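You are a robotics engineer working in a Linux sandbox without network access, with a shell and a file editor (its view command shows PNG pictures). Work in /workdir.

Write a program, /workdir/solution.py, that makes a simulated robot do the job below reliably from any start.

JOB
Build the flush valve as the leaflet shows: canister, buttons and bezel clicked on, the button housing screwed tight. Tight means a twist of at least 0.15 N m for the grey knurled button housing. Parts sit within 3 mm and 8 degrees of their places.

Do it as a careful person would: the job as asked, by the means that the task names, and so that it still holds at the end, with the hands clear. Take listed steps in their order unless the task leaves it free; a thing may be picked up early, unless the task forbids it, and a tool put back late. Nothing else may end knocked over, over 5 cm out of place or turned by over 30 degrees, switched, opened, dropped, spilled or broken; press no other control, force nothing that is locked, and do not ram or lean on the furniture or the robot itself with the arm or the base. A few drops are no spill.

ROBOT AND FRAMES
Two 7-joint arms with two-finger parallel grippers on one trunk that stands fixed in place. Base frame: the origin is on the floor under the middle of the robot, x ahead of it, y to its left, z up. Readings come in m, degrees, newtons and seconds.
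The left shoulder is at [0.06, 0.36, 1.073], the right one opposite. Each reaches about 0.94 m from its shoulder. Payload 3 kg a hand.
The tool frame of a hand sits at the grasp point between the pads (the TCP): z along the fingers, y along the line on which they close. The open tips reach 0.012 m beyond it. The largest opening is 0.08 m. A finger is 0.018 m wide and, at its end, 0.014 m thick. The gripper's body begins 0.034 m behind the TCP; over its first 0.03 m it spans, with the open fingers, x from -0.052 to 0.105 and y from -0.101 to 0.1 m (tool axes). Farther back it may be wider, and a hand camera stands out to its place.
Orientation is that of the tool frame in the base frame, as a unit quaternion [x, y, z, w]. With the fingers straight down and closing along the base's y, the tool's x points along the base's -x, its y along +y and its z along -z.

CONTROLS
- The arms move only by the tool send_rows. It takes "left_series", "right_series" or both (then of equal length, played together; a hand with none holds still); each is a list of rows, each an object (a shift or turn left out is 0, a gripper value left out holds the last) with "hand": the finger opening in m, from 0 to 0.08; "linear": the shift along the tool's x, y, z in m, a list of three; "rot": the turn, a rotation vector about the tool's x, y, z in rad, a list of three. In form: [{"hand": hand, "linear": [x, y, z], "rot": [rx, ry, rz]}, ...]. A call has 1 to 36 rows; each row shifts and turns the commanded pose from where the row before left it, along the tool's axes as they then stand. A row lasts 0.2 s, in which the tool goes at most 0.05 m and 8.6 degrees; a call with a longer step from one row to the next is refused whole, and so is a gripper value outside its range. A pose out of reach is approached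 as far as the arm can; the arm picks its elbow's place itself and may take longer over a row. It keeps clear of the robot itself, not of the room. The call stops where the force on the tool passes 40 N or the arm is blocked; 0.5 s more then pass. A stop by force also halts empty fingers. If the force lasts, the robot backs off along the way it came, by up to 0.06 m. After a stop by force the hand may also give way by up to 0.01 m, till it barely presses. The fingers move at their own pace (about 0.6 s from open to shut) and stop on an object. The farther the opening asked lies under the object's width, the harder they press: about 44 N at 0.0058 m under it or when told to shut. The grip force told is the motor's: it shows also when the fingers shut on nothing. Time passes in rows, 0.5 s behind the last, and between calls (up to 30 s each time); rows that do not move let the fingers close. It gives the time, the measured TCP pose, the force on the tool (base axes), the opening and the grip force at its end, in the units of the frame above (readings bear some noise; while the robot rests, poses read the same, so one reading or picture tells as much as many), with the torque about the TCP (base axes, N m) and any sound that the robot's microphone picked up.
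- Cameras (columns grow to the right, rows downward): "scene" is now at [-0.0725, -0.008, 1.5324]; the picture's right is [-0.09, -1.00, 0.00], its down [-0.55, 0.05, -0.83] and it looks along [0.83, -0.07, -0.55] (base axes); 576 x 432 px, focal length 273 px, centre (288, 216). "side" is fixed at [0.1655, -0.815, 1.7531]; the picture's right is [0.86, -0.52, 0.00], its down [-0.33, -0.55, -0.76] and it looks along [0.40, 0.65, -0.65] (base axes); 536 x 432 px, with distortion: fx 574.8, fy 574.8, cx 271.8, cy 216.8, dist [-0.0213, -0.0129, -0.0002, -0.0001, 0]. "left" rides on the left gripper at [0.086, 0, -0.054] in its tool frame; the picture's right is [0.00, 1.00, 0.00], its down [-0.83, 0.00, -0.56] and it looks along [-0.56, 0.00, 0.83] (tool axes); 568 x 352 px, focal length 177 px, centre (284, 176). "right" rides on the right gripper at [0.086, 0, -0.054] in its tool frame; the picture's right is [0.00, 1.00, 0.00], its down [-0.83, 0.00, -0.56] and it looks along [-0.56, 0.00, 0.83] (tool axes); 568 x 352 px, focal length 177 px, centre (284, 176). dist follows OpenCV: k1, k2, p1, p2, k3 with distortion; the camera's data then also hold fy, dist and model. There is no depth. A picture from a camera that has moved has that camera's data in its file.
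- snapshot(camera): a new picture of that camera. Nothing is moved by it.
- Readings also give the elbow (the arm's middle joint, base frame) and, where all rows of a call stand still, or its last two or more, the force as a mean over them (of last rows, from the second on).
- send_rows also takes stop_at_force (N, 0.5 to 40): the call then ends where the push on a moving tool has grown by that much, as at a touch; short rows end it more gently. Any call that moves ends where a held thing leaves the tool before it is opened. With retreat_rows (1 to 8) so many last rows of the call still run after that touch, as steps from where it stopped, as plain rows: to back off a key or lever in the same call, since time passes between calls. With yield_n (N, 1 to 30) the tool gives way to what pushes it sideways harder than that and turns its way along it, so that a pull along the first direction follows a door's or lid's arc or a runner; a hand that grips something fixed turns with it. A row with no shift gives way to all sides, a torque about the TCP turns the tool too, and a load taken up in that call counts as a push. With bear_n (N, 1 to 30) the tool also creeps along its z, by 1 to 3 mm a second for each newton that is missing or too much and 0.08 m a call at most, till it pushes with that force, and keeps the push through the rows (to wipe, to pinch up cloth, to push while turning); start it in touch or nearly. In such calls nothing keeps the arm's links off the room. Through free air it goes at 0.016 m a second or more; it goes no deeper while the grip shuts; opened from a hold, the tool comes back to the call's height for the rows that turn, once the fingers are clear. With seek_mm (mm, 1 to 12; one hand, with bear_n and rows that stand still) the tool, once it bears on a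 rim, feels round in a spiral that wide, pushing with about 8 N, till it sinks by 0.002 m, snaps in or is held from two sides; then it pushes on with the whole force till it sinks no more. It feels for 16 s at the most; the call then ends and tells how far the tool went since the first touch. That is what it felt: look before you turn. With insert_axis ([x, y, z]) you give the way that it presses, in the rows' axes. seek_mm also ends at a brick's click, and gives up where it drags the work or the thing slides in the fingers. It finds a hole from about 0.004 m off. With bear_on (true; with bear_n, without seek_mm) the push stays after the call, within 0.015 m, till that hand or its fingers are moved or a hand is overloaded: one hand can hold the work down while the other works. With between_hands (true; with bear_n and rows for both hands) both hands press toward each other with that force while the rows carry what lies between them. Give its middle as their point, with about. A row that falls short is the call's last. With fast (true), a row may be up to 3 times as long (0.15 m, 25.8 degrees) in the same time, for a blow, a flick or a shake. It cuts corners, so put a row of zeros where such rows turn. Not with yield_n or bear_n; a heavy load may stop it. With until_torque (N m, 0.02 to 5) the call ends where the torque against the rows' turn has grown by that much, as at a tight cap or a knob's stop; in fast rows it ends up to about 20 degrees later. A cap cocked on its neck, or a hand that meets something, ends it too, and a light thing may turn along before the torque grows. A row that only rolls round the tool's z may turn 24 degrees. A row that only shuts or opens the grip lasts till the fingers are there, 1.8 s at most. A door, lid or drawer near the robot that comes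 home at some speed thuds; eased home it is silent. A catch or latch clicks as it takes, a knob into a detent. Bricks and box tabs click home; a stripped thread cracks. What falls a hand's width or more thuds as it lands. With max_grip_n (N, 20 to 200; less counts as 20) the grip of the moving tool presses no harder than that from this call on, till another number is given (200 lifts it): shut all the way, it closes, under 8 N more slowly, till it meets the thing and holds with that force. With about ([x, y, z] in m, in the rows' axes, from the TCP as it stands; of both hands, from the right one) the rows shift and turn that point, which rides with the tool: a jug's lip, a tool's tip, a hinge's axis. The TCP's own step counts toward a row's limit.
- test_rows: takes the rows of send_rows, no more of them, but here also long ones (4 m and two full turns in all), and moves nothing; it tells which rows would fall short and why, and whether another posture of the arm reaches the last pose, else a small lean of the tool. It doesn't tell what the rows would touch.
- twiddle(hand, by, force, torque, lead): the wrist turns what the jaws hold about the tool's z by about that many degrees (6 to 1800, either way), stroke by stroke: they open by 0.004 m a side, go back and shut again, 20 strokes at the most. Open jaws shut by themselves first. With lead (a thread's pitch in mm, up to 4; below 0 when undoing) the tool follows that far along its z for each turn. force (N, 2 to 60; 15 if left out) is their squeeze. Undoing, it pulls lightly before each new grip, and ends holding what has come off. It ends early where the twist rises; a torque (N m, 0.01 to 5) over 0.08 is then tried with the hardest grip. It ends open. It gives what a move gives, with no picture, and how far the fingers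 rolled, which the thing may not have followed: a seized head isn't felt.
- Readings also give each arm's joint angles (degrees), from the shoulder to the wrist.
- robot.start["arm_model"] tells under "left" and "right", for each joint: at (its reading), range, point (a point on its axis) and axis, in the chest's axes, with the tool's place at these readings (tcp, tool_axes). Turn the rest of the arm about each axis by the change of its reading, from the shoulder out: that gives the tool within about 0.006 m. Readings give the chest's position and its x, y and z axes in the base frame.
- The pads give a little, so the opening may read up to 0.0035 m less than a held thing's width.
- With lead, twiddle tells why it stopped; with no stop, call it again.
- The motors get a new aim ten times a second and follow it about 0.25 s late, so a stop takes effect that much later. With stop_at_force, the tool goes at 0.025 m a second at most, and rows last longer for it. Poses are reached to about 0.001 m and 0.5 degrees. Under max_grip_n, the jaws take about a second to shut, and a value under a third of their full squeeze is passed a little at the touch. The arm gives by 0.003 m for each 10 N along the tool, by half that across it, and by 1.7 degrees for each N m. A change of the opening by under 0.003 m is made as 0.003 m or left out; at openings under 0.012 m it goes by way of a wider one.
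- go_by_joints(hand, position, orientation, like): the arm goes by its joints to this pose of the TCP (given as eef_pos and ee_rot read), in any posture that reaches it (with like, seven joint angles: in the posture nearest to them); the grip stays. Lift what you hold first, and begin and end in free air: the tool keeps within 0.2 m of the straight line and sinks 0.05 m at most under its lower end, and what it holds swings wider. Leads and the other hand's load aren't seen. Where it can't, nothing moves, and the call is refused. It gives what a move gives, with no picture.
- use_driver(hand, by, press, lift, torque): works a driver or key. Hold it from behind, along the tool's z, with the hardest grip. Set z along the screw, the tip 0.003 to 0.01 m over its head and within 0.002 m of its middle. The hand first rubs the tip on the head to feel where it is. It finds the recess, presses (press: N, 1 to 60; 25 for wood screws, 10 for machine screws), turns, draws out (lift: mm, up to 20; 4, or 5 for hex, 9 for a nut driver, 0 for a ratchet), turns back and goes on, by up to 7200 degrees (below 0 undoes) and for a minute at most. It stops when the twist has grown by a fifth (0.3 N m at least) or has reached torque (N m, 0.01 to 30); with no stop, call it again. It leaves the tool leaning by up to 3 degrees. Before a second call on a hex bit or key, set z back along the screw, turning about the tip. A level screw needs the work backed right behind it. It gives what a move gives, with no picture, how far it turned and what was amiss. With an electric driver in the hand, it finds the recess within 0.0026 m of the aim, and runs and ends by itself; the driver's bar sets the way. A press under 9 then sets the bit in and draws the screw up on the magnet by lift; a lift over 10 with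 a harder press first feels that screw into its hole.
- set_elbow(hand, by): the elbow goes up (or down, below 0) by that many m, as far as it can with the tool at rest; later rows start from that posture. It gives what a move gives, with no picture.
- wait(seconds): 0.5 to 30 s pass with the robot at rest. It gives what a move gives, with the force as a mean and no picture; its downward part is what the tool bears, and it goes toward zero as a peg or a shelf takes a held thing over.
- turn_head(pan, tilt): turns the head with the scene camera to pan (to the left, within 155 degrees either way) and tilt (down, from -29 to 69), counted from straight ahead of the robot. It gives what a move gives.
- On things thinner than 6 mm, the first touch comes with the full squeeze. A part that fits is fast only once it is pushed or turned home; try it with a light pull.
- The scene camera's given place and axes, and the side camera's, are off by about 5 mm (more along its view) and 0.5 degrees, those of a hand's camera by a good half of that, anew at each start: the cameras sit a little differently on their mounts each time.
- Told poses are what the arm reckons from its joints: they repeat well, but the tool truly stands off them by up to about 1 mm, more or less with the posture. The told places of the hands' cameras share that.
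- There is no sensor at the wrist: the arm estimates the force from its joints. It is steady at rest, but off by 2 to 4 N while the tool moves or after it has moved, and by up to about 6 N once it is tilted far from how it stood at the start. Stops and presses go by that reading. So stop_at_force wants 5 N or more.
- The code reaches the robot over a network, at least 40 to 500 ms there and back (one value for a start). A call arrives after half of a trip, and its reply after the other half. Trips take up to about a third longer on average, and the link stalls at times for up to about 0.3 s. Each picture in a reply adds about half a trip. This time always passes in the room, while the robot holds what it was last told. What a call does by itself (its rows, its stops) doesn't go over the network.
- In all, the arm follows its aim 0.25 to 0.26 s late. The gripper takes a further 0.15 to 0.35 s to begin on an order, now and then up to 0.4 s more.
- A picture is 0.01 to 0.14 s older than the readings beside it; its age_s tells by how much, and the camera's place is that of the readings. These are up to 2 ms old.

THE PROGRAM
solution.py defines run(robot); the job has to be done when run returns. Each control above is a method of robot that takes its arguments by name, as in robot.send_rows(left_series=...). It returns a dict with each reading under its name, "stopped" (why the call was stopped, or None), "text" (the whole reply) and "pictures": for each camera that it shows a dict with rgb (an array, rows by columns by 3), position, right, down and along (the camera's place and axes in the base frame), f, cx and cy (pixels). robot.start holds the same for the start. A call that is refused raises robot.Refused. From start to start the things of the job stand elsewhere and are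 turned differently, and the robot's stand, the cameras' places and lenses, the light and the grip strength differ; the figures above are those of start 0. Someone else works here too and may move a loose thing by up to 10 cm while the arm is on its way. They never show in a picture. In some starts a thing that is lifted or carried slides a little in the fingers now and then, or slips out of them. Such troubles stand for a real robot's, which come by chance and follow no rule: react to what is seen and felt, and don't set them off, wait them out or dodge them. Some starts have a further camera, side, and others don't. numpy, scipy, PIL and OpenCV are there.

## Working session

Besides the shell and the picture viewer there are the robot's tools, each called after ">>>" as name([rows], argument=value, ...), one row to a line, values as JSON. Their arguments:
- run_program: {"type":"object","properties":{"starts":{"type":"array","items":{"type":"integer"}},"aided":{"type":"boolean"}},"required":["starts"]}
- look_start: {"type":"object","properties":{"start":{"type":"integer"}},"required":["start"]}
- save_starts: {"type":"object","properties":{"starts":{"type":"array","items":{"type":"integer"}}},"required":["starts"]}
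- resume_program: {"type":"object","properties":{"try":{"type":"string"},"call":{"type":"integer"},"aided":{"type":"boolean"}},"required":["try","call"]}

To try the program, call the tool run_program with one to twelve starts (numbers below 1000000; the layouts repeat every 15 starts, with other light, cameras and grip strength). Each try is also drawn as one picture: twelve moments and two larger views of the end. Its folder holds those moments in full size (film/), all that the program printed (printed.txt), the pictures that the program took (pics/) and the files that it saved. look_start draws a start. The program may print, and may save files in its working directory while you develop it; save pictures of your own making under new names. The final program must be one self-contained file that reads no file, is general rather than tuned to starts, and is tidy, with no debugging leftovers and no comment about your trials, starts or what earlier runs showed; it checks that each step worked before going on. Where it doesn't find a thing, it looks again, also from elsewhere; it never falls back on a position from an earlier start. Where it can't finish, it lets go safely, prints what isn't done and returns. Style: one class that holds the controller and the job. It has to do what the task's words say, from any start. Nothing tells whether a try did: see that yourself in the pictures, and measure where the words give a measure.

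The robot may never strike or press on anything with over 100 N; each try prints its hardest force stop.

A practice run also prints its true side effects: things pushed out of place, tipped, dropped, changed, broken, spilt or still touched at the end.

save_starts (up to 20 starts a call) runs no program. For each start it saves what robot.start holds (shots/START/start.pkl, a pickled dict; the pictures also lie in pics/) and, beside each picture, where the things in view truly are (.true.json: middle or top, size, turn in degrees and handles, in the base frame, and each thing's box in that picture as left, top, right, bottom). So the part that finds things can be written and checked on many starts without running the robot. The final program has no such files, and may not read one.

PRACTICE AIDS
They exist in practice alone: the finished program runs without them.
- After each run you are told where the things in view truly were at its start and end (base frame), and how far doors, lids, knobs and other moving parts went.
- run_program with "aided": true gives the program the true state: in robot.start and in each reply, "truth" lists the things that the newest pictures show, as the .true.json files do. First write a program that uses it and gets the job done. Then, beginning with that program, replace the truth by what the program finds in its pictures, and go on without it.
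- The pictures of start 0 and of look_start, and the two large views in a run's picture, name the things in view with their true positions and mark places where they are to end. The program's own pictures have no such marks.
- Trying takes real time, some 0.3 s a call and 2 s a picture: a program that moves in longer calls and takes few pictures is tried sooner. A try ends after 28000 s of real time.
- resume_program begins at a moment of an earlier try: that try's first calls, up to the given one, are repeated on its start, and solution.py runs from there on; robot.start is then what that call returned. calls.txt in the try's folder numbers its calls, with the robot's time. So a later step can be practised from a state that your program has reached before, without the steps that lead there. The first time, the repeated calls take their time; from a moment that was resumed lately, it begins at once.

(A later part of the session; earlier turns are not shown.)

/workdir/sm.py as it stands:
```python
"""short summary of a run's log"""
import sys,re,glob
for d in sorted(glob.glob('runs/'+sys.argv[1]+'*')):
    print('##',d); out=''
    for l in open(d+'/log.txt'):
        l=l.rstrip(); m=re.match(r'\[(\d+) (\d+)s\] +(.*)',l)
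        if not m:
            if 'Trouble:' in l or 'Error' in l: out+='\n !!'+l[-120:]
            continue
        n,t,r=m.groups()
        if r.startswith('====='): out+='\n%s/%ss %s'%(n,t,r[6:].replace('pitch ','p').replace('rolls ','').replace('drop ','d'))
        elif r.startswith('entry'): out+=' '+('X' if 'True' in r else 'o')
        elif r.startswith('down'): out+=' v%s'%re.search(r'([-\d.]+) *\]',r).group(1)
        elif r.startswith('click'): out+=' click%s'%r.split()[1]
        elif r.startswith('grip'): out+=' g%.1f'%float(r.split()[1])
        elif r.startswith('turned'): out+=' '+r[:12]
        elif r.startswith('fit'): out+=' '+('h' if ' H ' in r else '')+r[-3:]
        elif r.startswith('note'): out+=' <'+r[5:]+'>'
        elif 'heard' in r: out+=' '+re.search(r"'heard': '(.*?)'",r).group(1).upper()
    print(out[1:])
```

```bash
cd /workdir; grep -h -E "found|leaflet|err " runs/019_start12[0-9]/log.txt | grep -v " fit " | cut -c1-210 | awk 'NR<=400' | grep -E "found seat" | awk 'NR%2==0'; grep -E "note|Trouble:|40 N" runs/019*/log.txt | cut -c10-200
```

```text
[44 89s] found seat 62/42 wash 61/2 tube 53/8 floa 65/1 ring 59/18 cani 49/5 pipe 59/23 brac 47/24 hous 56/22 gree 36/3 blue 50/12 smal 44/23 larg 43/19 beze 56/21
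[44 85s] found seat 61/44 wash 61/2 tube 54/9 floa 68/7 ring 58/22 cani 48/5 pipe 62/25 brac 51/22 hous 54/31 gree 36/3 blue 53/20 smal 35/30 larg 62/27 beze 52/29
[44 94s] found seat 56/40 wash 62/2 tube 52/10 floa 54/7 ring 62/21 cani 38/4 pipe 55/27 brac 55/27 hous 57/31 gree 42/5 blue 54/18 smal 46/32 larg 52/30 beze 53/26
[44 92s] found seat 52/42 wash 62/2 tube 55/8 floa 67/2 ring 61/21 cani 44/5 pipe 51/27 brac 41/22 hous 58/30 gree 37/6 blue 48/17 smal 48/30 larg 55/26 beze 54/25
[44 93s] found seat 57/40 wash 60/1 tube 54/9 floa 66/1 ring 57/21 cani 47/4 pipe 53/24 brac 45/23 hous 56/27 gree 40/3 blue 49/16 smal 51/30 larg 41/23 beze 55/23
[44 92s] found seat 57/39 wash 58/22 tube 53/9 floa 65/2 ring 62/22 cani 36/7 pipe 57/25 brac 55/25 hous 62/32 gree 24/4 blue 41/16 smal 44/28 larg 44/27 beze 53/27
[44 85s] found seat 60/30 wash 63/2 tube 54/9 floa 67/2 ring 60/25 cani 46/5 pipe 61/28 brac 58/27 hous 62/31 gree 38/4 blue 54/18 smal 44/28 larg 51/26 beze 54/25
[44 94s] found seat 54/34 wash 64/1 tube 54/8 floa 65/7 ring 59/23 cani 38/6 pipe 59/25 brac 56/27 hous 61/25 gree 35/4 blue 52/9 smal 50/25 larg 43/26 beze 55/21
[44 107s] found seat 62/34 wash 61/18 tube 55/9 floa 68/4 ring 59/27 cani 47/3 pipe 55/24 brac 46/23 hous 60/21 gree 36/4 blue 47/13 smal 38/23 larg 48/22 beze 54/21
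[44 93s] found seat 59/32 wash 55/2 tube 53/8 floa 66/1 ring 60/21 cani 46/3 pipe 50/22 brac 44/23 hous 55/24 gree 28/3 blue 43/19 smal 37/33 larg 36/24 beze 49/23
start120/log.txt:[328 564s] note the right arm stopped: stopped in row 8 (right hand): the held thing left the tool; the commanded pose is now the measured one
start120/log.txt:[329 566s] note moved green rod [ 2. -4.  0.] yaw -49
start120/log.txt:<run_path>.Trouble: the right arm stopped: stopped in row 8 (right hand): the held thing left the tool; the commanded pose is now the measured one
start120/log.txt:<run_path>.Trouble: the green rod is not to be found
start121/log.txt:<run_path>.Trouble: no arm can take the tube to its place
start124/log.txt:[79 177s] note the left arm stopped: stopped in row 4 (left hand): the held thing left the tool; the commanded pose is now the measured one
start124/log.txt:[115 237s] note moved float [ 54. -58.   0.] yaw 0
start124/log.txt:[120 241s] note the float is not where it was
start124/log.txt:[168 324s] note the left arm stopped: stopped in row 4 (left hand): the held thing left the tool; the commanded pose is now the measured one
start124/log.txt:[384 694s] note the seat is not where it was
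start124/log.txt:<run_path>.Trouble: the seat is not where it was
start125/log.txt:[79 175s] note the seat is not where it was
start125/log.txt:<run_path>.Trouble: the seat is not where it was
start126/log.txt:[94 184s] note the left arm stopped: stopped in row 4 (left hand): the held thing left the tool; the commanded pose is now the measured one
start126/log.txt:[464 736s] note moved bezel [  7. -68.   0.] yaw -3
start126/log.txt:[473 747s] note the fingers did not shut on the bezel
start128/log.txt:[102 241s] note the left arm stopped: stopped in row 5 (left hand): the held thing left the tool; the commanded pose is now the measured one
start128/log.txt:<run_path>.Trouble: the left arm stopped: stopped in row 5 (left hand): the held thing left the tool; the commanded pose is now the measured one
start128/log.txt:<run_path>.Trouble: the tube is not to be found
start129/log.txt:[185 349s]   >> stopped in row 12 (left hand): the force on the tool passed its limit  {'heard': 'snap', 'stops so far': '1, the hardest at 40 N'}
start129/log.txt:[186 351s]   >>  {'stops so far': '1, the hardest at 40 N'}
start129/log.txt:[187 353s]   >>  {'stops so far': '1, the hardest at 40 N'}
start129/log.txt:[189 357s]   >>  {'stops so far': '1, the hardest at 40 N'}
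start129/log.txt:[190 361s]   >>  {'stops so far': '1, the hardest at 40 N'}
start129/log.txt:[192 363s]   >>  {'stops so far': '1, the hardest at 40 N'}
start129/log.txt:[194 365s]   >>  {'stops so far': '1, the hardest at 40 N'}
start129/log.txt:[196 367s]   >>  {'stops so far': '1, the hardest at 40 N'}
start129/log.txt:[197 369s]   >>  {'stops so far': '1, the hardest at 40 N'}
start129/log.txt:[198 370s]   >>  {'stops so far': '1, the hardest at 40 N'}
start129/log.txt:[199 372s]   >>  {'stops so far': '1, the hardest at 40 N'}
start129/log.txt:[200 374s]   >>  {'stops so far': '1, the hardest at 40 N'}
start129/log.txt:[201 376s]   >>  {'stops so far': '1, the hardest at 40 N'}
start129/log.txt:[202 378s]   >>  {'stops so far': '1, the hardest at 40 N'}
start129/log.txt:[203 381s]   >>  {'stops so far': '1, the hardest at 40 N'}
start129/log.txt:[205 384s]   >>  {'stops so far': '1, the hardest at 40 N'}
start129/log.txt:[207 386s]   >>  {'stops so far': '1, the hardest at 40 N'}
start129/log.txt:[209 388s]   >>  {'stops so far': '1, the hardest at 40 N'}
start129/log.txt:[210 390s]   >>  {'stops so far': '1, the hardest at 40 N'}
start129/log.txt:[211 393s]   >>  {'stops so far': '1, the hardest at 40 N'}
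start129/log.txt:[212 395s]   >>  {'stops so far': '1, the hardest at 40 N'}
start129/log.txt:[213 396s]   >>  {'stops so far': '1, the hardest at 40 N'}
start129/log.txt:[215 400s]   >>  {'stops so far': '1, the hardest at 40 N'}
start129/log.txt:[216 403s]   >>  {'stops so far': '1, the hardest at 40 N'}
start129/log.txt:[218 405s]   >>  {'stops so far': '1, the hardest at 40 N'}
start129/log.txt:[220 407s]   >>  {'stops so far': '1, the hardest at 40 N'}
start129/log.txt:[222 408s]   >>  {'stops so far': '1, the hardest at 40 N'}
start129/log.txt:[223 410s]   >>  {'stops so far': '1, the hardest at 40 N'}
start129/log.txt:[224 411s]   >>  {'stops so far': '1, the hardest at 40 N'}
start129/log.txt:[225 413s]   >>  {'stops so far': '1, the hardest at 40 N'}
start129/log.txt:[226 415s]   >>  {'stops so far': '1, the hardest at 40 N'}
start129/log.txt:[227 417s]   >>  {'stops so far': '1, the hardest at 40 N'}
start129/log.txt:[228 422s]   >>  {'stops so far': '1, the hardest at 40 N'}
start129/log.txt:[230 424s]   >>  {'stops so far': '1, the hardest at 40 N'}
start129/log.txt:[232 426s]   >>  {'stops so far': '1, the hardest at 40 N'}
start129/log.txt:[234 428s]   >>  {'stops so far': '1, the hardest at 40 N'}
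start129/log.txt:[235 430s]   >>  {'stops so far': '1, the hardest at 40 N'}
start129/log.txt:[236 432s]   >>  {'stops so far': '1, the hardest at 40 N'}
start129/log.txt:[237 434s]   >>  {'stops so far': '1, the hardest at 40 N'}
start129/log.txt:[238 437s]   >>  {'stops so far': '1, the hardest at 40 N'}
start129/log.txt:[239 438s]   >>  {'stops so far': '1, the hardest at 40 N'}
start129/log.txt:[241 443s]   >>  {'stops so far': '1, the hardest at 40 N'}
start129/log.txt:[243 445s]   >>  {'stops so far': '1, the hardest at 40 N'}
start129/log.txt:[245 447s]   >>  {'stops so far': '1, the hardest at 40 N'}
start129/log.txt:[247 448s]   >>  {'stops so far': '1, the hardest at 40 N'}
start129/log.txt:[248 450s]   >>  {'stops so far': '1, the hardest at 40 N'}
start129/log.txt:[249 451s]   >>  {'stops so far': '1, the hardest at 40 N'}
start129/log.txt:[250 453s]   >>  {'stops so far': '1, the hardest at 40 N'}
start129/log.txt:[251 454s]   >>  {'stops so far': '1, the hardest at 40 N'}
start129/log.txt:[252 457s]   >>  {'stops so far': '1, the hardest at 40 N'}
start129/log.txt:[254 459s]   >>  {'stops so far': '1, the hardest at 40 N'}
start129/log.txt:[256 461s]   >>  {'stops so far': '1, the hardest at 40 N'}
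start129/log.txt:[258 464s]   >>  {'stops so far': '1, the hardest at 40 N'}
start129/log.txt:[259 466s]   >>  {'stops so far': '1, the hardest at 40 N'}
start129/log.txt:[260 468s]   >>  {'stops so far': '1, the hardest at 40 N'}
start129/log.txt:[261 469s]   >>  {'stops so far': '1, the hardest at 40 N'}
start129/log.txt:[262 475s]   >>  {'stops so far': '1, the hardest at 40 N'}
start129/log.txt:[263 479s]   >>  {'stops so far': '1, the hardest at 40 N'}
start129/log.txt:[264 481s]   >>  {'heard': 'pop', 'stops so far': '1, the hardest at 40 N'}
start129/log.txt:[265 482s]   >>  {'stops so far': '1, the hardest at 40 N'}
start129/log.txt:[266 484s]   >>  {'heard': 'snap', 'stops so far': '1, the hardest at 40 N'}
start129/log.txt:[267 486s]   >>  {'stops so far': '1, the hardest at 40 N'}
start129/log.txt:[268 494s]   >>  {'stops so far': '1, the hardest at 40 N'}
start129/log.txt:[269 495s]   >>  {'stops so far': '1, the hardest at 40 N'}
start129/log.txt:[271 497s]   >>  {'stops so far': '1, the hardest at 40 N'}
start129/log.txt:[273 498s]   >>  {'stops so far': '1, the hardest at 40 N'}
start129/log.txt:[275 500s]   >>  {'stops so far': '1, the hardest at 40 N'}
start129/log.txt:[276 501s]   >>  {'stops so far': '1, the hardest at 40 N'}
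start129/log.txt:[277 503s]   >>  {'stops so far': '1, the hardest at 40 N'}
start129/log.txt:[278 505s]   >>  {'stops so far': '1, the hardest at 40 N'}
start129/log.txt:[279 507s]   >>  {'stops so far': '1, the hardest at 40 N'}
start129/log.txt:[280 508s]   >>  {'stops so far': '1, the hardest at 40 N'}
start129/log.txt:[281 512s]   >>  {'stops so far': '1, the hardest at 40 N'}
start129/log.txt:[282 517s]   >>  {'heard': 'pop', 'stops so far': '1, the hardest at 40 N'}
start129/log.txt:[283 521s]   >>  {'stops so far': '1, the hardest at 40 N'}
start129/log.txt:[284 522s]   >>  {'stops so far': '1, the hardest at 40 N'}
start129/log.txt:[285 524s]   >>  {'heard': 'snap', 'stops so far': '1, the hardest at 40 N'}
start129/log.txt:[286 526s]   >>  {'stops so far': '1, the hardest at 40 N'}
start129/log.txt:[287 534s]   >>  {'stops so far': '1, the hardest at 40 N'}
start129/log.txt:[288 535s]   >>  {'stops so far': '1, the hardest at 40 N'}
start129/log.txt:[290 537s]   >>  {'stops so far': '1, the hardest at 40 N'}
start129/log.txt:[292 538s]   >>  {'stops so far': '1, the hardest at 40 N'}
start129/log.txt:[294 540s]   >>  {'stops so far': '1, the hardest at 40 N'}
start129/log.txt:[295 542s]   >>  {'stops so far': '1, the hardest at 40 N'}
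start129/log.txt:[296 543s]   >>  {'stops so far': '1, the hardest at 40 N'}
start129/log.txt:[297 545s]   >>  {'stops so far': '1, the hardest at 40 N'}
start129/log.txt:[298 547s]   >>  {'stops so far': '1, the hardest at 40 N'}
start129/log.txt:[299 551s]   >>  {'stops so far': '1, the hardest at 40 N'}
start129/log.txt:[300 556s]   >>  {'stops so far': '1, the hardest at 40 N'}
start129/log.txt:[301 557s]   >>  {'stops so far': '1, the hardest at 40 N'}
start129/log.txt:[302 558s]   >>  {'stops so far': '1, the hardest at 40 N'}
start129/log.txt:[303 560s]   >>  {'stops so far': '1, the hardest at 40 N'}
start129/log.txt:[304 562s]   >>  {'stops so far': '1, the hardest at 40 N'}
start129/log.txt:[305 563s]   >>  {'stops so far': '1, the hardest at 40 N'}
start129/log.txt:[306 565s]   >>  {'stops so far': '1, the hardest at 40 N'}
start129/log.txt:[307 566s]   >>  {'stops so far': '1, the hardest at 40 N'}
start129/log.txt:[308 568s]   >>  {'stops so far': '1, the hardest at 40 N'}
start129/log.txt:[309 569s]   >>  {'stops so far': '1, the hardest at 40 N'}
start129/log.txt:[310 570s]   >>  {'stops so far': '1, the hardest at 40 N'}
start129/log.txt:[311 572s]   >>  {'stops so far': '1, the hardest at 40 N'}
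start129/log.txt:[312 573s]   >>  {'stops so far': '1, the hardest at 40 N'}
start129/log.txt:[313 575s]   >>  {'stops so far': '1, the hardest at 40 N'}
start129/log.txt:[314 577s]   >>  {'stops so far': '1, the hardest at 40 N'}
start129/log.txt:[315 578s]   >>  {'stops so far': '1, the hardest at 40 N'}
start129/log.txt:[317 584s]   >>  {'stops so far': '1, the hardest at 40 N'}
start129/log.txt:[318 588s]   >>  {'stops so far': '1, the hardest at 40 N'}
start129/log.txt:[320 590s]   >>  {'stops so far': '1, the hardest at 40 N'}
start129/log.txt:[322 591s]   >>  {'stops so far': '1, the hardest at 40 N'}
start129/log.txt:[324 593s]   >>  {'stops so far': '1, the hardest at 40 N'}
start129/log.txt:[325 594s]   >>  {'stops so far': '1, the hardest at 40 N'}
start129/log.txt:[326 595s]   >>  {'stops so far': '1, the hardest at 40 N'}
start129/log.txt:[327 597s]   >>  {'stops so far': '1, the hardest at 40 N'}
start129/log.txt:[328 599s]   >>  {'stops so far': '1, the hardest at 40 N'}
start129/log.txt:[329 601s]   >>  {'stops so far': '1, the hardest at 40 N'}
start129/log.txt:[330 602s]   >>  {'stops so far': '1, the hardest at 40 N'}
start129/log.txt:[331 605s]   >>  {'stops so far': '1, the hardest at 40 N'}
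start129/log.txt:[333 607s]   >>  {'stops so far': '1, the hardest at 40 N'}
start129/log.txt:[335 609s]   >>  {'stops so far': '1, the hardest at 40 N'}
start129/log.txt:[337 611s]   >>  {'stops so far': '1, the hardest at 40 N'}
start129/log.txt:[338 613s]   >>  {'stops so far': '1, the hardest at 40 N'}
start129/log.txt:[339 615s]   >>  {'stops so far': '1, the hardest at 40 N'}
start129/log.txt:[340 616s]   >>  {'stops so far': '1, the hardest at 40 N'}
start129/log.txt:[341 618s]   >>  {'stops so far': '1, the hardest at 40 N'}
start129/log.txt:[342 620s]   >>  {'stops so far': '1, the hardest at 40 N'}
start129/log.txt:[344 624s]   >>  {'stops so far': '1, the hardest at 40 N'}
start129/log.txt:[346 626s]   >>  {'stops so far': '1, the hardest at 40 N'}
start129/log.txt:[348 628s]   >>  {'stops so far': '1, the hardest at 40 N'}
start129/log.txt:[350 630s]   >>  {'stops so far': '1, the hardest at 40 N'}
start129/log.txt:[351 631s]   >>  {'stops so far': '1, the hardest at 40 N'}
start129/log.txt:[352 632s]   >>  {'stops so far': '1, the hardest at 40 N'}
start129/log.txt:[353 634s]   >>  {'stops so far': '1, the hardest at 40 N'}
start129/log.txt:[354 636s]   >>  {'stops so far': '1, the hardest at 40 N'}
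start129/log.txt:[355 638s]   >>  {'stops so far': '1, the hardest at 40 N'}
start129/log.txt:[356 640s]   >>  {'stops so far': '1, the hardest at 40 N'}
start129/log.txt:[357 643s]   >>  {'stops so far': '1, the hardest at 40 N'}
start129/log.txt:[359 646s]   >>  {'stops so far': '1, the hardest at 40 N'}
start129/log.txt:[361 648s]   >>  {'stops so far': '1, the hardest at 40 N'}
start129/log.txt:[363 650s]   >>  {'stops so far': '1, the hardest at 40 N'}
start129/log.txt:[364 652s]   >>  {'stops so far': '1, the hardest at 40 N'}
start129/log.txt:[365 654s]   >>  {'stops so far': '1, the hardest at 40 N'}
start129/log.txt:[366 657s]   >>  {'stops so far': '1, the hardest at 40 N'}
start129/log.txt:[367 658s]   >>  {'stops so far': '1, the hardest at 40 N'}
start129/log.txt:[368 660s]   >>  {'stops so far': '1, the hardest at 40 N'}
start129/log.txt:[369 661s]   >>  {'stops so far': '1, the hardest at 40 N'}
start129/log.txt:[371 666s]   >>  {'stops so far': '1, the hardest at 40 N'}
start129/log.txt:[373 668s]   >>  {'stops so far': '1, the hardest at 40 N'}
start129/log.txt:[375 670s]   >>  {'stops so far': '1, the hardest at 40 N'}
start129/log.txt:[377 671s]   >>  {'stops so far': '1, the hardest at 40 N'}
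start129/log.txt:[378 673s]   >>  {'stops so far': '1, the hardest at 40 N'}
start129/log.txt:[379 674s]   >>  {'stops so far': '1, the hardest at 40 N'}
start129/log.txt:[380 676s]   >>  {'stops so far': '1, the hardest at 40 N'}
start129/log.txt:[381 677s]   >>  {'stops so far': '1, the hardest at 40 N'}
start129/log.txt:[382 681s]   >>  {'stops so far': '1, the hardest at 40 N'}
start129/log.txt:[384 683s]   >>  {'stops so far': '1, the hardest at 40 N'}
start129/log.txt:[386 685s]   >>  {'stops so far': '1, the hardest at 40 N'}
start129/log.txt:[388 687s]   >>  {'stops so far': '1, the hardest at 40 N'}
start129/log.txt:[389 689s]   >>  {'stops so far': '1, the hardest at 40 N'}
start129/log.txt:[390 691s]   >>  {'stops so far': '1, the hardest at 40 N'}
start129/log.txt:[391 693s]   >>  {'stops so far': '1, the hardest at 40 N'}
start129/log.txt:[392 694s]   >>  {'heard': 'snap', 'stops so far': '1, the hardest at 40 N'}
start129/log.txt:[393 696s]   >>  {'stops so far': '1, the hardest at 40 N'}
start129/log.txt:[394 698s]   >>  {'stops so far': '1, the hardest at 40 N'}
start129/log.txt:[396 702s]   >>  {'stops so far': '1, the hardest at 40 N'}
start129/log.txt:[398 704s]   >>  {'stops so far': '1, the hardest at 40 N'}
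start129/log.txt:[400 706s]   >>  {'stops so far': '1, the hardest at 40 N'}
start129/log.txt:[402 707s]   >>  {'stops so far': '1, the hardest at 40 N'}
start129/log.txt:[403 709s]   >>  {'stops so far': '1, the hardest at 40 N'}
start129/log.txt:[404 710s]   >>  {'stops so far': '1, the hardest at 40 N'}
start129/log.txt:[405 712s]   >>  {'stops so far': '1, the hardest at 40 N'}
start129/log.txt:[406 714s]   >>  {'stops so far': '1, the hardest at 40 N'}
start129/log.txt:[407 717s]   >>  {'stops so far': '1, the hardest at 40 N'}
start129/log.txt:[409 720s]   >>  {'stops so far': '1, the hardest at 40 N'}
start129/log.txt:[411 722s]   >>  {'stops so far': '1, the hardest at 40 N'}
start129/log.txt:[413 724s]   >>  {'stops so far': '1, the hardest at 40 N'}
start129/log.txt:[414 726s]   >>  {'stops so far': '1, the hardest at 40 N'}
start129/log.txt:[415 728s]   >>  {'stops so far': '1, the hardest at 40 N'}
start129/log.txt:[416 730s]   >>  {'stops so far': '1, the hardest at 40 N'}
start129/log.txt:[417 732s]   >> stopped in row 5 (right hand): the force on the tool changed by as muc {'heard': 'snap', 'stops so far': '1, the hardest at 40 N'}
start129/log.txt:[418 734s]   >>  {'stops so far': '1, the hardest at 40 N'}
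start129/log.txt:[419 735s]   >>  {'stops so far': '1, the hardest at 40 N'}
start129/log.txt:[421 740s]   >>  {'stops so far': '1, the hardest at 40 N'}
start129/log.txt:[423 742s]   >>  {'stops so far': '1, the hardest at 40 N'}
start129/log.txt:[425 744s]   >>  {'stops so far': '1, the hardest at 40 N'}
start129/log.txt:[427 745s]   >>  {'stops so far': '1, the hardest at 40 N'}
start129/log.txt:[428 747s]   >>  {'stops so far': '1, the hardest at 40 N'}
start129/log.txt:[429 749s]   >>  {'stops so far': '1, the hardest at 40 N'}
start129/log.txt:[430 751s]   >>  {'stops so far': '1, the hardest at 40 N'}
start129/log.txt:[431 753s]   >>  {'stops so far': '1, the hardest at 40 N'}
start129/log.txt:[432 754s]   >>  {'stops so far': '1, the hardest at 40 N'}
start129/log.txt:[433 758s]   >>  {'stops so far': '1, the hardest at 40 N'}
start129/log.txt:[435 760s]   >>  {'stops so far': '1, the hardest at 40 N'}
start129/log.txt:[437 762s]   >>  {'stops so far': '1, the hardest at 40 N'}
start129/log.txt:[439 764s]   >>  {'stops so far': '1, the hardest at 40 N'}
start129/log.txt:[440 766s]   >>  {'stops so far': '1, the hardest at 40 N'}
start129/log.txt:[441 769s]   >>  {'stops so far': '1, the hardest at 40 N'}
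start129/log.txt:[442 772s]   >>  {'stops so far': '1, the hardest at 40 N'}
start129/log.txt:[443 774s]   >> stopped in row 8 (right hand): the force on the tool changed by as muc {'heard': 'snap', 'stops so far': '1, the hardest at 40 N'}
start129/log.txt:[444 776s]   >>  {'stops so far': '1, the hardest at 40 N'}
start129/log.txt:[445 778s]   >>  {'stops so far': '1, the hardest at 40 N'}
start129/log.txt:[447 781s]   >>  {'stops so far': '1, the hardest at 40 N'}
```

```bash
cd /workdir && python sm.py 019 | sed -E 's/ (left|right) / /; s/ h?\.[6-9][0-9]//g' | grep -vE "^[0-9/]+s [a-z ]+ p[0-9]+ -?[0-9]+ -?[0-9]+ d[0-9]+( \.[3-5][0-9]| h\.5[0-9])* g[0-9.]+( \.[3-5][0-9]| h\.5[0-9])* o( SNAP)? v[-0-9.]+( SNAP click[0-9.]+)?( \.[45][0-9])?$"
```

```text
## runs/019_start120
44/89s seat [-30. -25.   0.] g15.3
213/371s brace p0 -76 90 d0 .14 g44.2 o v0.92 .44
241/417s housing p0 20 44 d0 g47.4 o v0.68 POP SNAP g47.3 g47.1 turned 743.9
315/544s green rod p0 0 0 d1 g8.9 THUD <the right arm stopped: stopped in row 8 (right hand): the held thing left the tool; the commanded pose is now the measured one> <moved green rod [ 2. -4.  0.] yaw -49>
 !!ght arm stopped: stopped in row 8 (right hand): the held thing the tool; the commanded pose is now the measured one
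 !!<run_path>.Trouble: the green rod is not to be found
## runs/019_start121
 !!<run_path>.Trouble: no arm can take the tube to its place
## runs/019_start122
205/391s brace p0 -63 -52 d0 .25 g44.1 o v0.38 .42
232/434s housing p0 -50 -13 d0 .33 g47.4 o v0.52 g47.4 POP SNAP g47.4 .45 g47.1 turned 749.2
325/606s green rod p10 0 0 d2 g9.0 .54 X X X X X X X o v2.49
373/686s blue rod p15 0 -20 d3 g12.0 .55 X X o v3.11
429/774s large button p0 -110 -50 d0 g22.5 .55 o v7.65 X SNAP o v0.25
## runs/019_start123
223/404s housing p0 -70 -3 d0 g47.5 o v0.36 POP SNAP g47.5 g47.5 turned 750.1
323/574s blue rod p15 0 -30 d3 g12.0 .46 X X o v2.9
381/663s large button p0 -110 -50 d0 g22.5 .49 X X X o SNAP v0.46
## runs/019_start124
66/155s tube p20 0 0 d0 g22.4 <the left arm stopped: stopped in row 4 (left hand): the held thing left the tool; the commanded pose is now the measured one>
114/232s float p0 10 0 d43 <moved float [ 54. -58.   0.] yaw 0> .07 <the float is not where it was>
156/306s ring p0 0 0 d22 g35.6 <the left arm stopped: stopped in row 4 (left hand): the held thing left the tool; the commanded pose is now the measured one>
259/475s brace p0 -79 -72 d0 .22 g44.2 o v0.74 .52
286/519s housing p0 0 57 d0 g47.3 o POP v0.39 SNAP .56 g47.3 POP SNAP g47.3 .20 <the seat is not where it was>
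 !!<run_path>.Trouble: the seat is not where it was
## runs/019_start125
44/92s seat [-30. -25.   0.] g15.2
62/148s washer p20 0 0 d9 g45.8 .13 <the seat is not where it was>
 !!<run_path>.Trouble: the seat is not where it was
## runs/019_start126
44/85s seat [-35.   5.   0.] g15.4
82/168s tube p25 30 0 d0 g22.3 <the left arm stopped: stopped in row 4 (left hand): the held thing left the tool; the commanded pose is now the measured one>
184/317s canister p20 0 0 d0 g32.8 o v2.08 SNAP click28.0 .35
212/360s pipe p0 0 -40 d0 .47 g28.7 .39 .38 X o v0.03
270/445s housing p5 20 44 d0 g47.6 o v0.74 g47.3 POP SNAP g47.3 g47.3 turned 747.9
460/726s bezel p5 0 -19 d0 <moved bezel [  7. -68.   0.] yaw -3> .37 g0.0 <the fingers did not shut on the bezel>
## runs/019_start127
44/94s seat [-35.  15.   0.] .59 g15.2
214/401s brace p20 -78 -64 d0 .40 g44.0 .59 o v0.2 .33
241/444s housing p5 -60 -18 d0 .30 g47.4 .54 o v0.63 g47.1 g47.1 POP SNAP .57 g47.4 turned 765.9
## runs/019_start128
44/107s seat [-30. -25.   0.] g15.1
88/214s tube p10 0 0 d0 g22.3 <the left arm stopped: stopped in row 5 (left hand): the held thing left the tool; the commanded pose is now the measured one>
 !!left arm stopped: stopped in row 5 (left hand): the held thing the tool; the commanded pose is now the measured one
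 !!<run_path>.Trouble: the tube is not to be found
## runs/019_start129
44/93s seat [-40.   0.   0.] g15.5
214/396s brace p0 -46 83 d0 g44.3 o v0.45 .33
240/438s housing p0 40 39 d0 g47.5 o v0.21 POP SNAP g47.3 POP SNAP g47.3 turned 746.2
```

```bash
cd /workdir && ls && cat mk.sh && wc -l src/*.py && cat src/a_head.py
```

```text
__pycache__
base.py
e1.py
e2.py
e3.py
e4.py
kin.py
lay.py
leaflets.pkl
m1.py
m2.py
meas.py
mk.sh
mont.py
o1.py
o2.py
o3.py
o4.py
o5.py
off.py
pics
runs
shots
sm.py
solution.py
src
start0
val5.pkl
#!/bin/bash
# mk.sh xfile [state.pkl]
cd /workdir/src; cat [a-c]_*.py dev.py > ../solution.py
if [ -n "$2" ]; then echo "BLOB='$(base64 -w0 /workdir/$2)'" >> ../solution.py; fi
cat $1.py >> ../solution.py; python -m py_compile ../solution.py
  278 src/a_head.py
  271 src/b_robot.py
  146 src/b_search.py
  315 src/c_job.py
   61 src/dev.py
    8 src/x1.py
   11 src/x2.py
   12 src/x3.py
   16 src/x4.py
    9 src/x5.py
 1127 total
"""Builds the dual flush valve of the leaflet with two arms and their hand cameras."""
from collections import namedtuple
from itertools import product
from types import SimpleNamespace

import cv2
import numpy as np
from scipy.spatial.transform import Rotation

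MM = 0.001
TABLE = 0.74
UP = np.array([0.0, 0.0, 1.0])
HANDS = ('left', 'right')

# The robot. SENSE is the sign of the last joint's turn when the hand turns left.
SHOULDER = {'left': np.array([0.06, 0.36, 1.073]), 'right': np.array([0.06, -0.36, 1.073])}
SENSE = {'left': 1, 'right': -1}
ARM_SPAN, WRIST_BACK, WRIST_SIDE = 0.719, 0.207, 0.088
FINGERS_DOWN = np.diag([-1.0, 1.0, -1.0])
CAMERA_PLACE = np.array([0.086, 0.0, -0.054])
CAMERA_AXES = Rotation.from_matrix([[0, -0.8274, -0.5616], [1, 0, 0], [0, -0.5616, 0.8274]]).as_matrix()

# Parts as upright cylinders in mm: x, y, radius (below 0: a bore), foot, top, and the edges
# that show well in a picture (t: top rim, b: bottom rim, s: the two sides).
SHAPES = {
    'seat': [(0, 0, 46.3, 0, 11.5, 't'), (0, 0, 31.2, 11, 35.3, 'ts'), (0, 0, 7.9, 35, 83, 'ts'),
             (0, 0, 6.1, 83, 84.8, 't'), (58, 0, 19, 0, 50.7, 'ts'), (58, 0, -15.6, 20, 50.7, 't')],
    'washer': [(0, 0, 23, 0, 6, 'tb'), (0, 0, -9, 0, 6, 't')],
    'tube': [(0, 0, 23.3, 0, 3.5, 'tb'), (0, 0, 11.3, 3.5, 104, 'ts'), (0, 0, -9, 0, 104, '')],
    'float': [(0, 0, 22.5, 0, 31.5, 'tsb'), (0, 0, -12.4, 0, 31.5, 't')],
    'ring': [(0, 0, 18.8, 0, 9.5, 't'), (0, 0, -12.8, 0, 9.5, 't')],
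    'canister': [(0, 0, 28.8, 0, 85, 'tsb'), (0, 0, 16.5, 85, 111.5, 'ts'), (0, 0, -12.3, 0, 111.5, 't')],
    'pipe': [(0, 0, 15, 0, 125, 'tsb'), (0, 0, -11.5, 0, 125, 't')],
    'brace': [(-29, 0, 22.6, 0, 10, 't'), (29, 0, 22.6, 0, 10, 't'), (-15, 0, 22.5, 0, 10, ''),
              (0, 0, 22.5, 0, 10, ''), (15, 0, 22.5, 0, 10, ''), (-29, 0, -16.9, 0, 10, 't'),
              (29, 0, -16.9, 0, 10, 't')],
    'housing': [(0, 0, 27.4, 0, 24, 'sb'), (0, 0, 24, 24, 40, 'ts'), (-9.5, 0, -6.8, 25, 40, 't'),
                (13.5, 0, -5.3, 25, 40, 't')],
    'green rod': [(0, 0, 4.7, 0, 30, 'ts')],
    'blue rod': [(0, 0, 6.2, 0, 30, 'ts')],
    'small button': [(0, 0, 8.0, 0, 17.3, 't'), (0, 0, 3, 17, 18, 't')],
    'large button': [(0, 0, 11.4, 0, 17.3, 't'), (0, 0, 4.5, 17, 18, 't')],
    'bezel': [(0, 0, 27.2, 0, 33, 't'), (-9.5, 0, -12.3, 0, 33, 't'), (13.5, 0, -9, 0, 33, 't')],
    'board': [(x, 0, 30, 0, 8, '') for x in range(-75, 76, 25)]
             + [(-70, 0, 6, 8, 28, ''), (-15, 0, 10, 8, 18, ''), (25, 0, 8, 8, 18, ''), (70, 0, 11, 8, 35, '')],
}
CYLINDERS = {name: np.array([c[:5] for c in shape], float) * MM for name, shape in SHAPES.items()}

# Colours against the table's: the logs of red over green, of blue over green and of the brightness.
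COLOURS = {
    'seat': (-0.07, 0.11, 0.1), 'washer': (1.43, -0.16, -1.3), 'tube': (-0.05, 0.11, -1.5),
    'float': (0.03, -1.36, -0.25), 'ring': (-0.07, 0.12, -0.1), 'canister': (-0.75, 0.85, -1.05),
    'pipe': (-0.06, 0.11, 0.1), 'brace': (0.59, -0.85, -0.55), 'housing': (-0.1, 0.19, 0.05),
    'green rod': (-0.85, -0.7, -1.2), 'blue rod': (-0.65, 0.85, -1.05), 'small button': (-0.09, 0.1, -0.1),
    'large button': (-0.08, 0.16, 0.0), 'bezel': (-0.08, 0.11, -0.3),
}
# The parts that come on the board: how far along it, and how high they stand (mm).
ON_BOARD = {'washer': (-70, 18), 'blue rod': (-15, 8), 'green rod': (25, 8), 'pipe': (70, 8)}
CELL = 0.002

# The steps of the leaflet, in mm, N and degrees. mate: the part that takes it; place: its foot on that
# part; entry: how far above that place it first meets something; width, grip: the pads' distance and
# least height on it; floor: how far the fingertips may go down; push: the force for threading it on;
# click: the force that clicks it home; symmetry: the turn after which it fits again (0: any).
Step = namedtuple('Step', 'mate place entry width grip floor push click symmetry')
STEPS = {
    'seat': Step(None, (0, 0, 0), 0, 16, 74, 36, 8, 0, 360),
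    'washer': Step('seat', (0, 0, 36), 49, 46, 5, -10, 6, 0, 0),
    'tube': Step('seat', (0, 0, 42), 43, 22.6, 92, 0, 10, 0, 0),
    'float': Step('tube', (0, 0, 4), 100, 44.8, 25, 0, 8, 0, 0),
    'ring': Step('tube', (0, 0, 36), 68, 37.2, 0, 0, 7, 0, 0),
    'canister': Step('tube', (0, 0, -6), 110, 33, 102, 85, 12, 28, 0),
    'pipe': Step('seat', (58, 0, 22), 28, 30, 114, 0, 12, 0, 0),
    'brace': Step('canister', (29, 0, 85), 27, 45, 0, 0, 8, 0, 180),
    'housing': Step('canister', (0, 0, 101), 11, 48, 0, 23, 10, 0, 360),
    'green rod': Step('housing', (13.5, 0, 24), 16, 9.5, 29, 0, 8, 0, 0),
    'blue rod': Step('housing', (-9.5, 0, 24), 16, 12.5, 29, 0, 8, 0, 0),
    'small button': Step('housing', (13.5, 0, 45), 9, 16.5, 0, 0, 11, 14, 0),
    'large button': Step('housing', (-9.5, 0, 45), 9, 24, 0, 0, 11, 14, 0),
    'bezel': Step('housing', (0, 0, 24.5), 38.5, 54.5, 24, 0, 9, 18, 360),
}
PLAY = 0.012
THREAD_TURN, TIGHT = 750, 0.40
NUDGES = [r * MM * np.array([np.cos(a), np.sin(a), 0]) for r, count in ((0, 1), (0.7, 4), (1.4, 6))
          for a in np.arange(count) * 2 * np.pi / count + r]


def pose(p, R=None):
    """The 4 x 4 matrix of a place and a turn."""
    T = np.eye(4)
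    T[:3, 3] = p
    if R is not None:
        T[:3, :3] = R
    return T


def apply(T, points):
    return np.asarray(points) @ T[:3, :3].T + T[:3, 3]


def invert(T):
    return pose(-T[:3, :3].T @ T[:3, 3], T[:3, :3].T)


def shifted(T, by):
    return pose(T[:3, 3] + by, T[:3, :3])


def turn(rotvec):
    return Rotation.from_rotvec(rotvec).as_matrix()


def yawed(degrees):
    return turn(UP * np.radians(degrees))


def yaw_of(T):
    return np.degrees(np.arctan2(T[1, 0], T[0, 0]))


def tilt_of(T):
    return np.degrees(np.arccos(np.clip(T[2, 2], -1, 1)))


def wrap(degrees, period=360):
    return (degrees + period / 2) % period - period / 2


def hand_axes(heading, pitch=0.0):
    """Fingers down, the camera looking along the heading, the tips leaning that way by pitch."""
    return yawed(heading) @ turn([0, -np.radians(pitch), 0]) @ FINGERS_DOWN


def bearing(hand, p):
    return np.degrees(np.arctan2(p[1] - SHOULDER[hand][1], p[0] - SHOULDER[hand][0]))


def wrist_roll(hand, T):
    """About what the last joint reads at this tool pose."""
    heading = np.degrees(np.arctan2(-T[0, 1], T[1, 1]))
    return wrap(SENSE[hand] * (heading - bearing(hand, T[:3, 3])) + 45) - 45


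def heading_of(hand, T):
    """The hand's heading, counted the way round that the last joint permits."""
    return bearing(hand, T[:3, 3]) + SENSE[hand] * wrist_roll(hand, T)


def spare_reach(hand, T):
    """How much the arm could still stretch at this tool pose."""
    d = (SHOULDER[hand] - T[:3, 3]) @ T[:3, :3] + [0, 0, WRIST_BACK]
    return ARM_SPAN - np.hypot(d[2], np.hypot(d[0], d[1]) - WRIST_SIDE)


def grid(xs, ys, zs):
    return np.stack(np.meshgrid(xs, ys, zs), -1).reshape(-1, 3)


def table_cells(middle, depth, width):
    """A map of points on the table, reaching that far from the middle along x and y."""
    xs, ys = middle[0] + np.arange(-depth, depth, CELL), middle[1] + np.arange(-width, width, CELL)
    return grid(xs, ys, [TABLE]).reshape(len(ys), len(xs), 3)


def gripper_points(opening):
    """Points on the fingers, the body and the camera, in the tool frame."""
    finger = np.vstack([grid([-9, -3, 3, 9], [0, 7, 14], [12, 3, -6]),
                        grid([-10.5, 0, 10.5], [2, 11, 20], [-15]),
                        grid([-10.5, 0, 10.5], [2, 14, 26], [-26])]) * MM + [0, opening / 2, 0]
    body = np.vstack([grid(np.linspace(-52, 36, 9), np.linspace(-101, 101, 19), [-34]),
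                      grid([-52, 36], np.linspace(-101, 101, 11), [-55, -80, -105]),
                      grid(np.linspace(47, 105, 6), np.linspace(-30, 30, 6), [-34]),
                      grid([105], np.linspace(-30, 30, 5), [-50, -65, -80]),
                      grid([-60, 60], [-45, 0, 45], [-130, -170, -210])]) * MM
    return np.vstack([finger, finger * [1, -1, 1], body])


def inside_gripper(points, opening):
    x, y, z = np.abs(points[..., 0]), np.abs(points[..., 1]) - opening / 2, points[..., 2]
    finger = (x < 0.0115) & (z < 0.0135) & (y > -0.002) & (y < 0.016 + 0.3 * (0.012 - z))
    return finger | ((z < -0.032) & (x < 0.03))


def apart(name, T, things):
    """Whether a part could stand there without overlapping any of the things."""
    return all(np.linalg.norm((T - W)[:2, 3]) > 0.8 * (CYLINDERS[name][0, 2] + CYLINDERS[other][0, 2])
               and np.linalg.norm(apply(W, CYLINDERS[other][:, :3] * [1, 1, 0])[:, :2] - T[:2, 3], axis=1).min() > 0.015
               for other, W in things.items() if other not in (name, 'board'))


def inside_part(name, points):
    """Which points, given in the part's frame, lie in its material."""
    solid = np.zeros(points.shape[:-1], bool)
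    for x, y, r, foot, top in CYLINDERS[name]:
        within = (points[..., 0] - x) ** 2 + (points[..., 1] - y) ** 2 < (r - 0.15 * MM) ** 2
        slack = 0.05 * MM if r < 0 else -0.05 * MM
        within &= (points[..., 2] > foot - abs(slack)) & (points[..., 2] < top + slack)
        solid = solid | within if r > 0 else solid & ~within
    return solid


def height_of(name):
    return CYLINDERS[name][:, 4].max()


def radius_of(name):
    c = CYLINDERS[name]
    return (np.hypot(c[:, 0], c[:, 1]) + c[:, 2]).max()


def hull_points(name):
    """Points on the rims of a part, in its frame."""
    a = np.radians(np.arange(0, 360, 30))
    return np.vstack([np.c_[x + r * np.cos(a), y + r * np.sin(a), np.full(12, z)]
                      for x, y, r, foot, top in CYLINDERS[name] if r > 0 for z in (foot, top)])


def core_points(name):
    """Points spread through the upper half of a part's material, in its frame."""
    across = np.linspace(-1, 1, 25) * radius_of(name)
    points = grid(across, across, np.linspace(0.5, 0.95, 4) * height_of(name))
    points = points[inside_part(name, points)]
    return points[np.linspace(0, len(points) - 1, 80).astype(int)]


def outline(name, eye):
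    """Points and tangents of a part's edges as seen from eye, all in the part's frame."""
    points, tangents, outside = [], [], []
    for (x, y, r, foot, top), (*_, edges) in zip(CYLINDERS[name], SHAPES[name]):
        count = int(np.clip(abs(r) / MM * 3.5, 20, 64))
        a = (np.arange(count) + 0.3) * 2 * np.pi / count
        rings = [(a, np.full(count, z), dz) for z, dz, e in ((foot, 1, 'b'), (top, -1, 't')) if e in edges]
        away = np.hypot(eye[0] - x, eye[1] - y)
        if 's' in edges and away > 1.05 * r:
            z = np.linspace(foot, top, int(np.clip((top - foot) / MM / 2, 8, 30)) + 2)[1:-1]
            toward = np.arctan2(eye[1] - y, eye[0] - x)
            rings += [(np.full(len(z), toward + side * np.arccos(r / away)), z, 0) for side in (-1, 1)]
        for a, z, dz in rings:
            radial = np.c_[np.cos(a), np.sin(a), 0 * a]
            points.append(np.c_[x + 0 * z, y + 0 * z, z] + abs(r) * radial)
            tangents.append(np.cross(UP, radial) if dz else np.tile(UP, (len(z), 1)))
            outside.append(points[-1] + (np.sign(r) * radial + dz * UP) * 0.3 * MM)
    real = ~inside_part(name, np.vstack(outside))
    return np.vstack(points)[real], np.vstack(tangents)[real]


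def edge_offsets(image, pixels, normals, window):
    """How far along each normal the best edge within the window lies, and its contrast."""
    s = np.arange(-window - 1, window + 1.01, 0.25)
    along = normals[:, ::-1] * [1, -1]
    profile = 0
    for side in (-1, 0, 1):
        at = (pixels[:, None] + normals[:, None] * s[:, None] + side * along[:, None]).astype(np.float32)
        profile = profile + cv2.remap(image, at[..., 0], at[..., 1], cv2.INTER_CUBIC) / 3
    slope, s = np.linalg.norm(profile[:, 4:] - profile[:, :-4], axis=2), s[2:-2]
    peaks = slope[:, 1:-1] * ((slope[:, 1:-1] >= slope[:, :-2]) & (slope[:, 1:-1] > slope[:, 2:]))
    i = np.arange(len(pixels))
    j = (np.sqrt(peaks) * np.exp(-(s[1:-1] / window) ** 2)).argmax(1) + 1
    a, b, c = slope[i, j - 1], slope[i, j], slope[i, j + 1]
    return s[j] + np.clip(0.125 * (a - c) / np.minimum(a - 2 * b + c, -1e-6), -0.25, 0.25), peaks[i, j - 1]



def edge_strength(image):
    """Near 1 on a clear edge and near 0 on a plain surface."""
    slope = sum(cv2.Sobel(image, -1, *order) ** 2 for order in ((1, 0), (0, 1))).sum(2) / 64
    return slope / (slope + 36)


def ring_support(field, radius):
    """For each cell of an edge field: how well edges follow a circle round it, and how much of that is seen."""
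    cells = int(radius / CELL) + 3
    x, y = np.meshgrid(*[np.arange(-cells, cells + 1)] * 2)
    ring = np.exp(-(np.hypot(x, y) - radius / CELL) ** 2)
    angle = 2 * np.arctan2(y, x)
    cosine, sine, seen = (cv2.filter2D(layer, -1, np.float32(ring * wave / ring.sum()))
                          for layer, wave in zip(field, (np.cos(angle), np.sin(angle), 1)))
    return cosine + sine, seen
```

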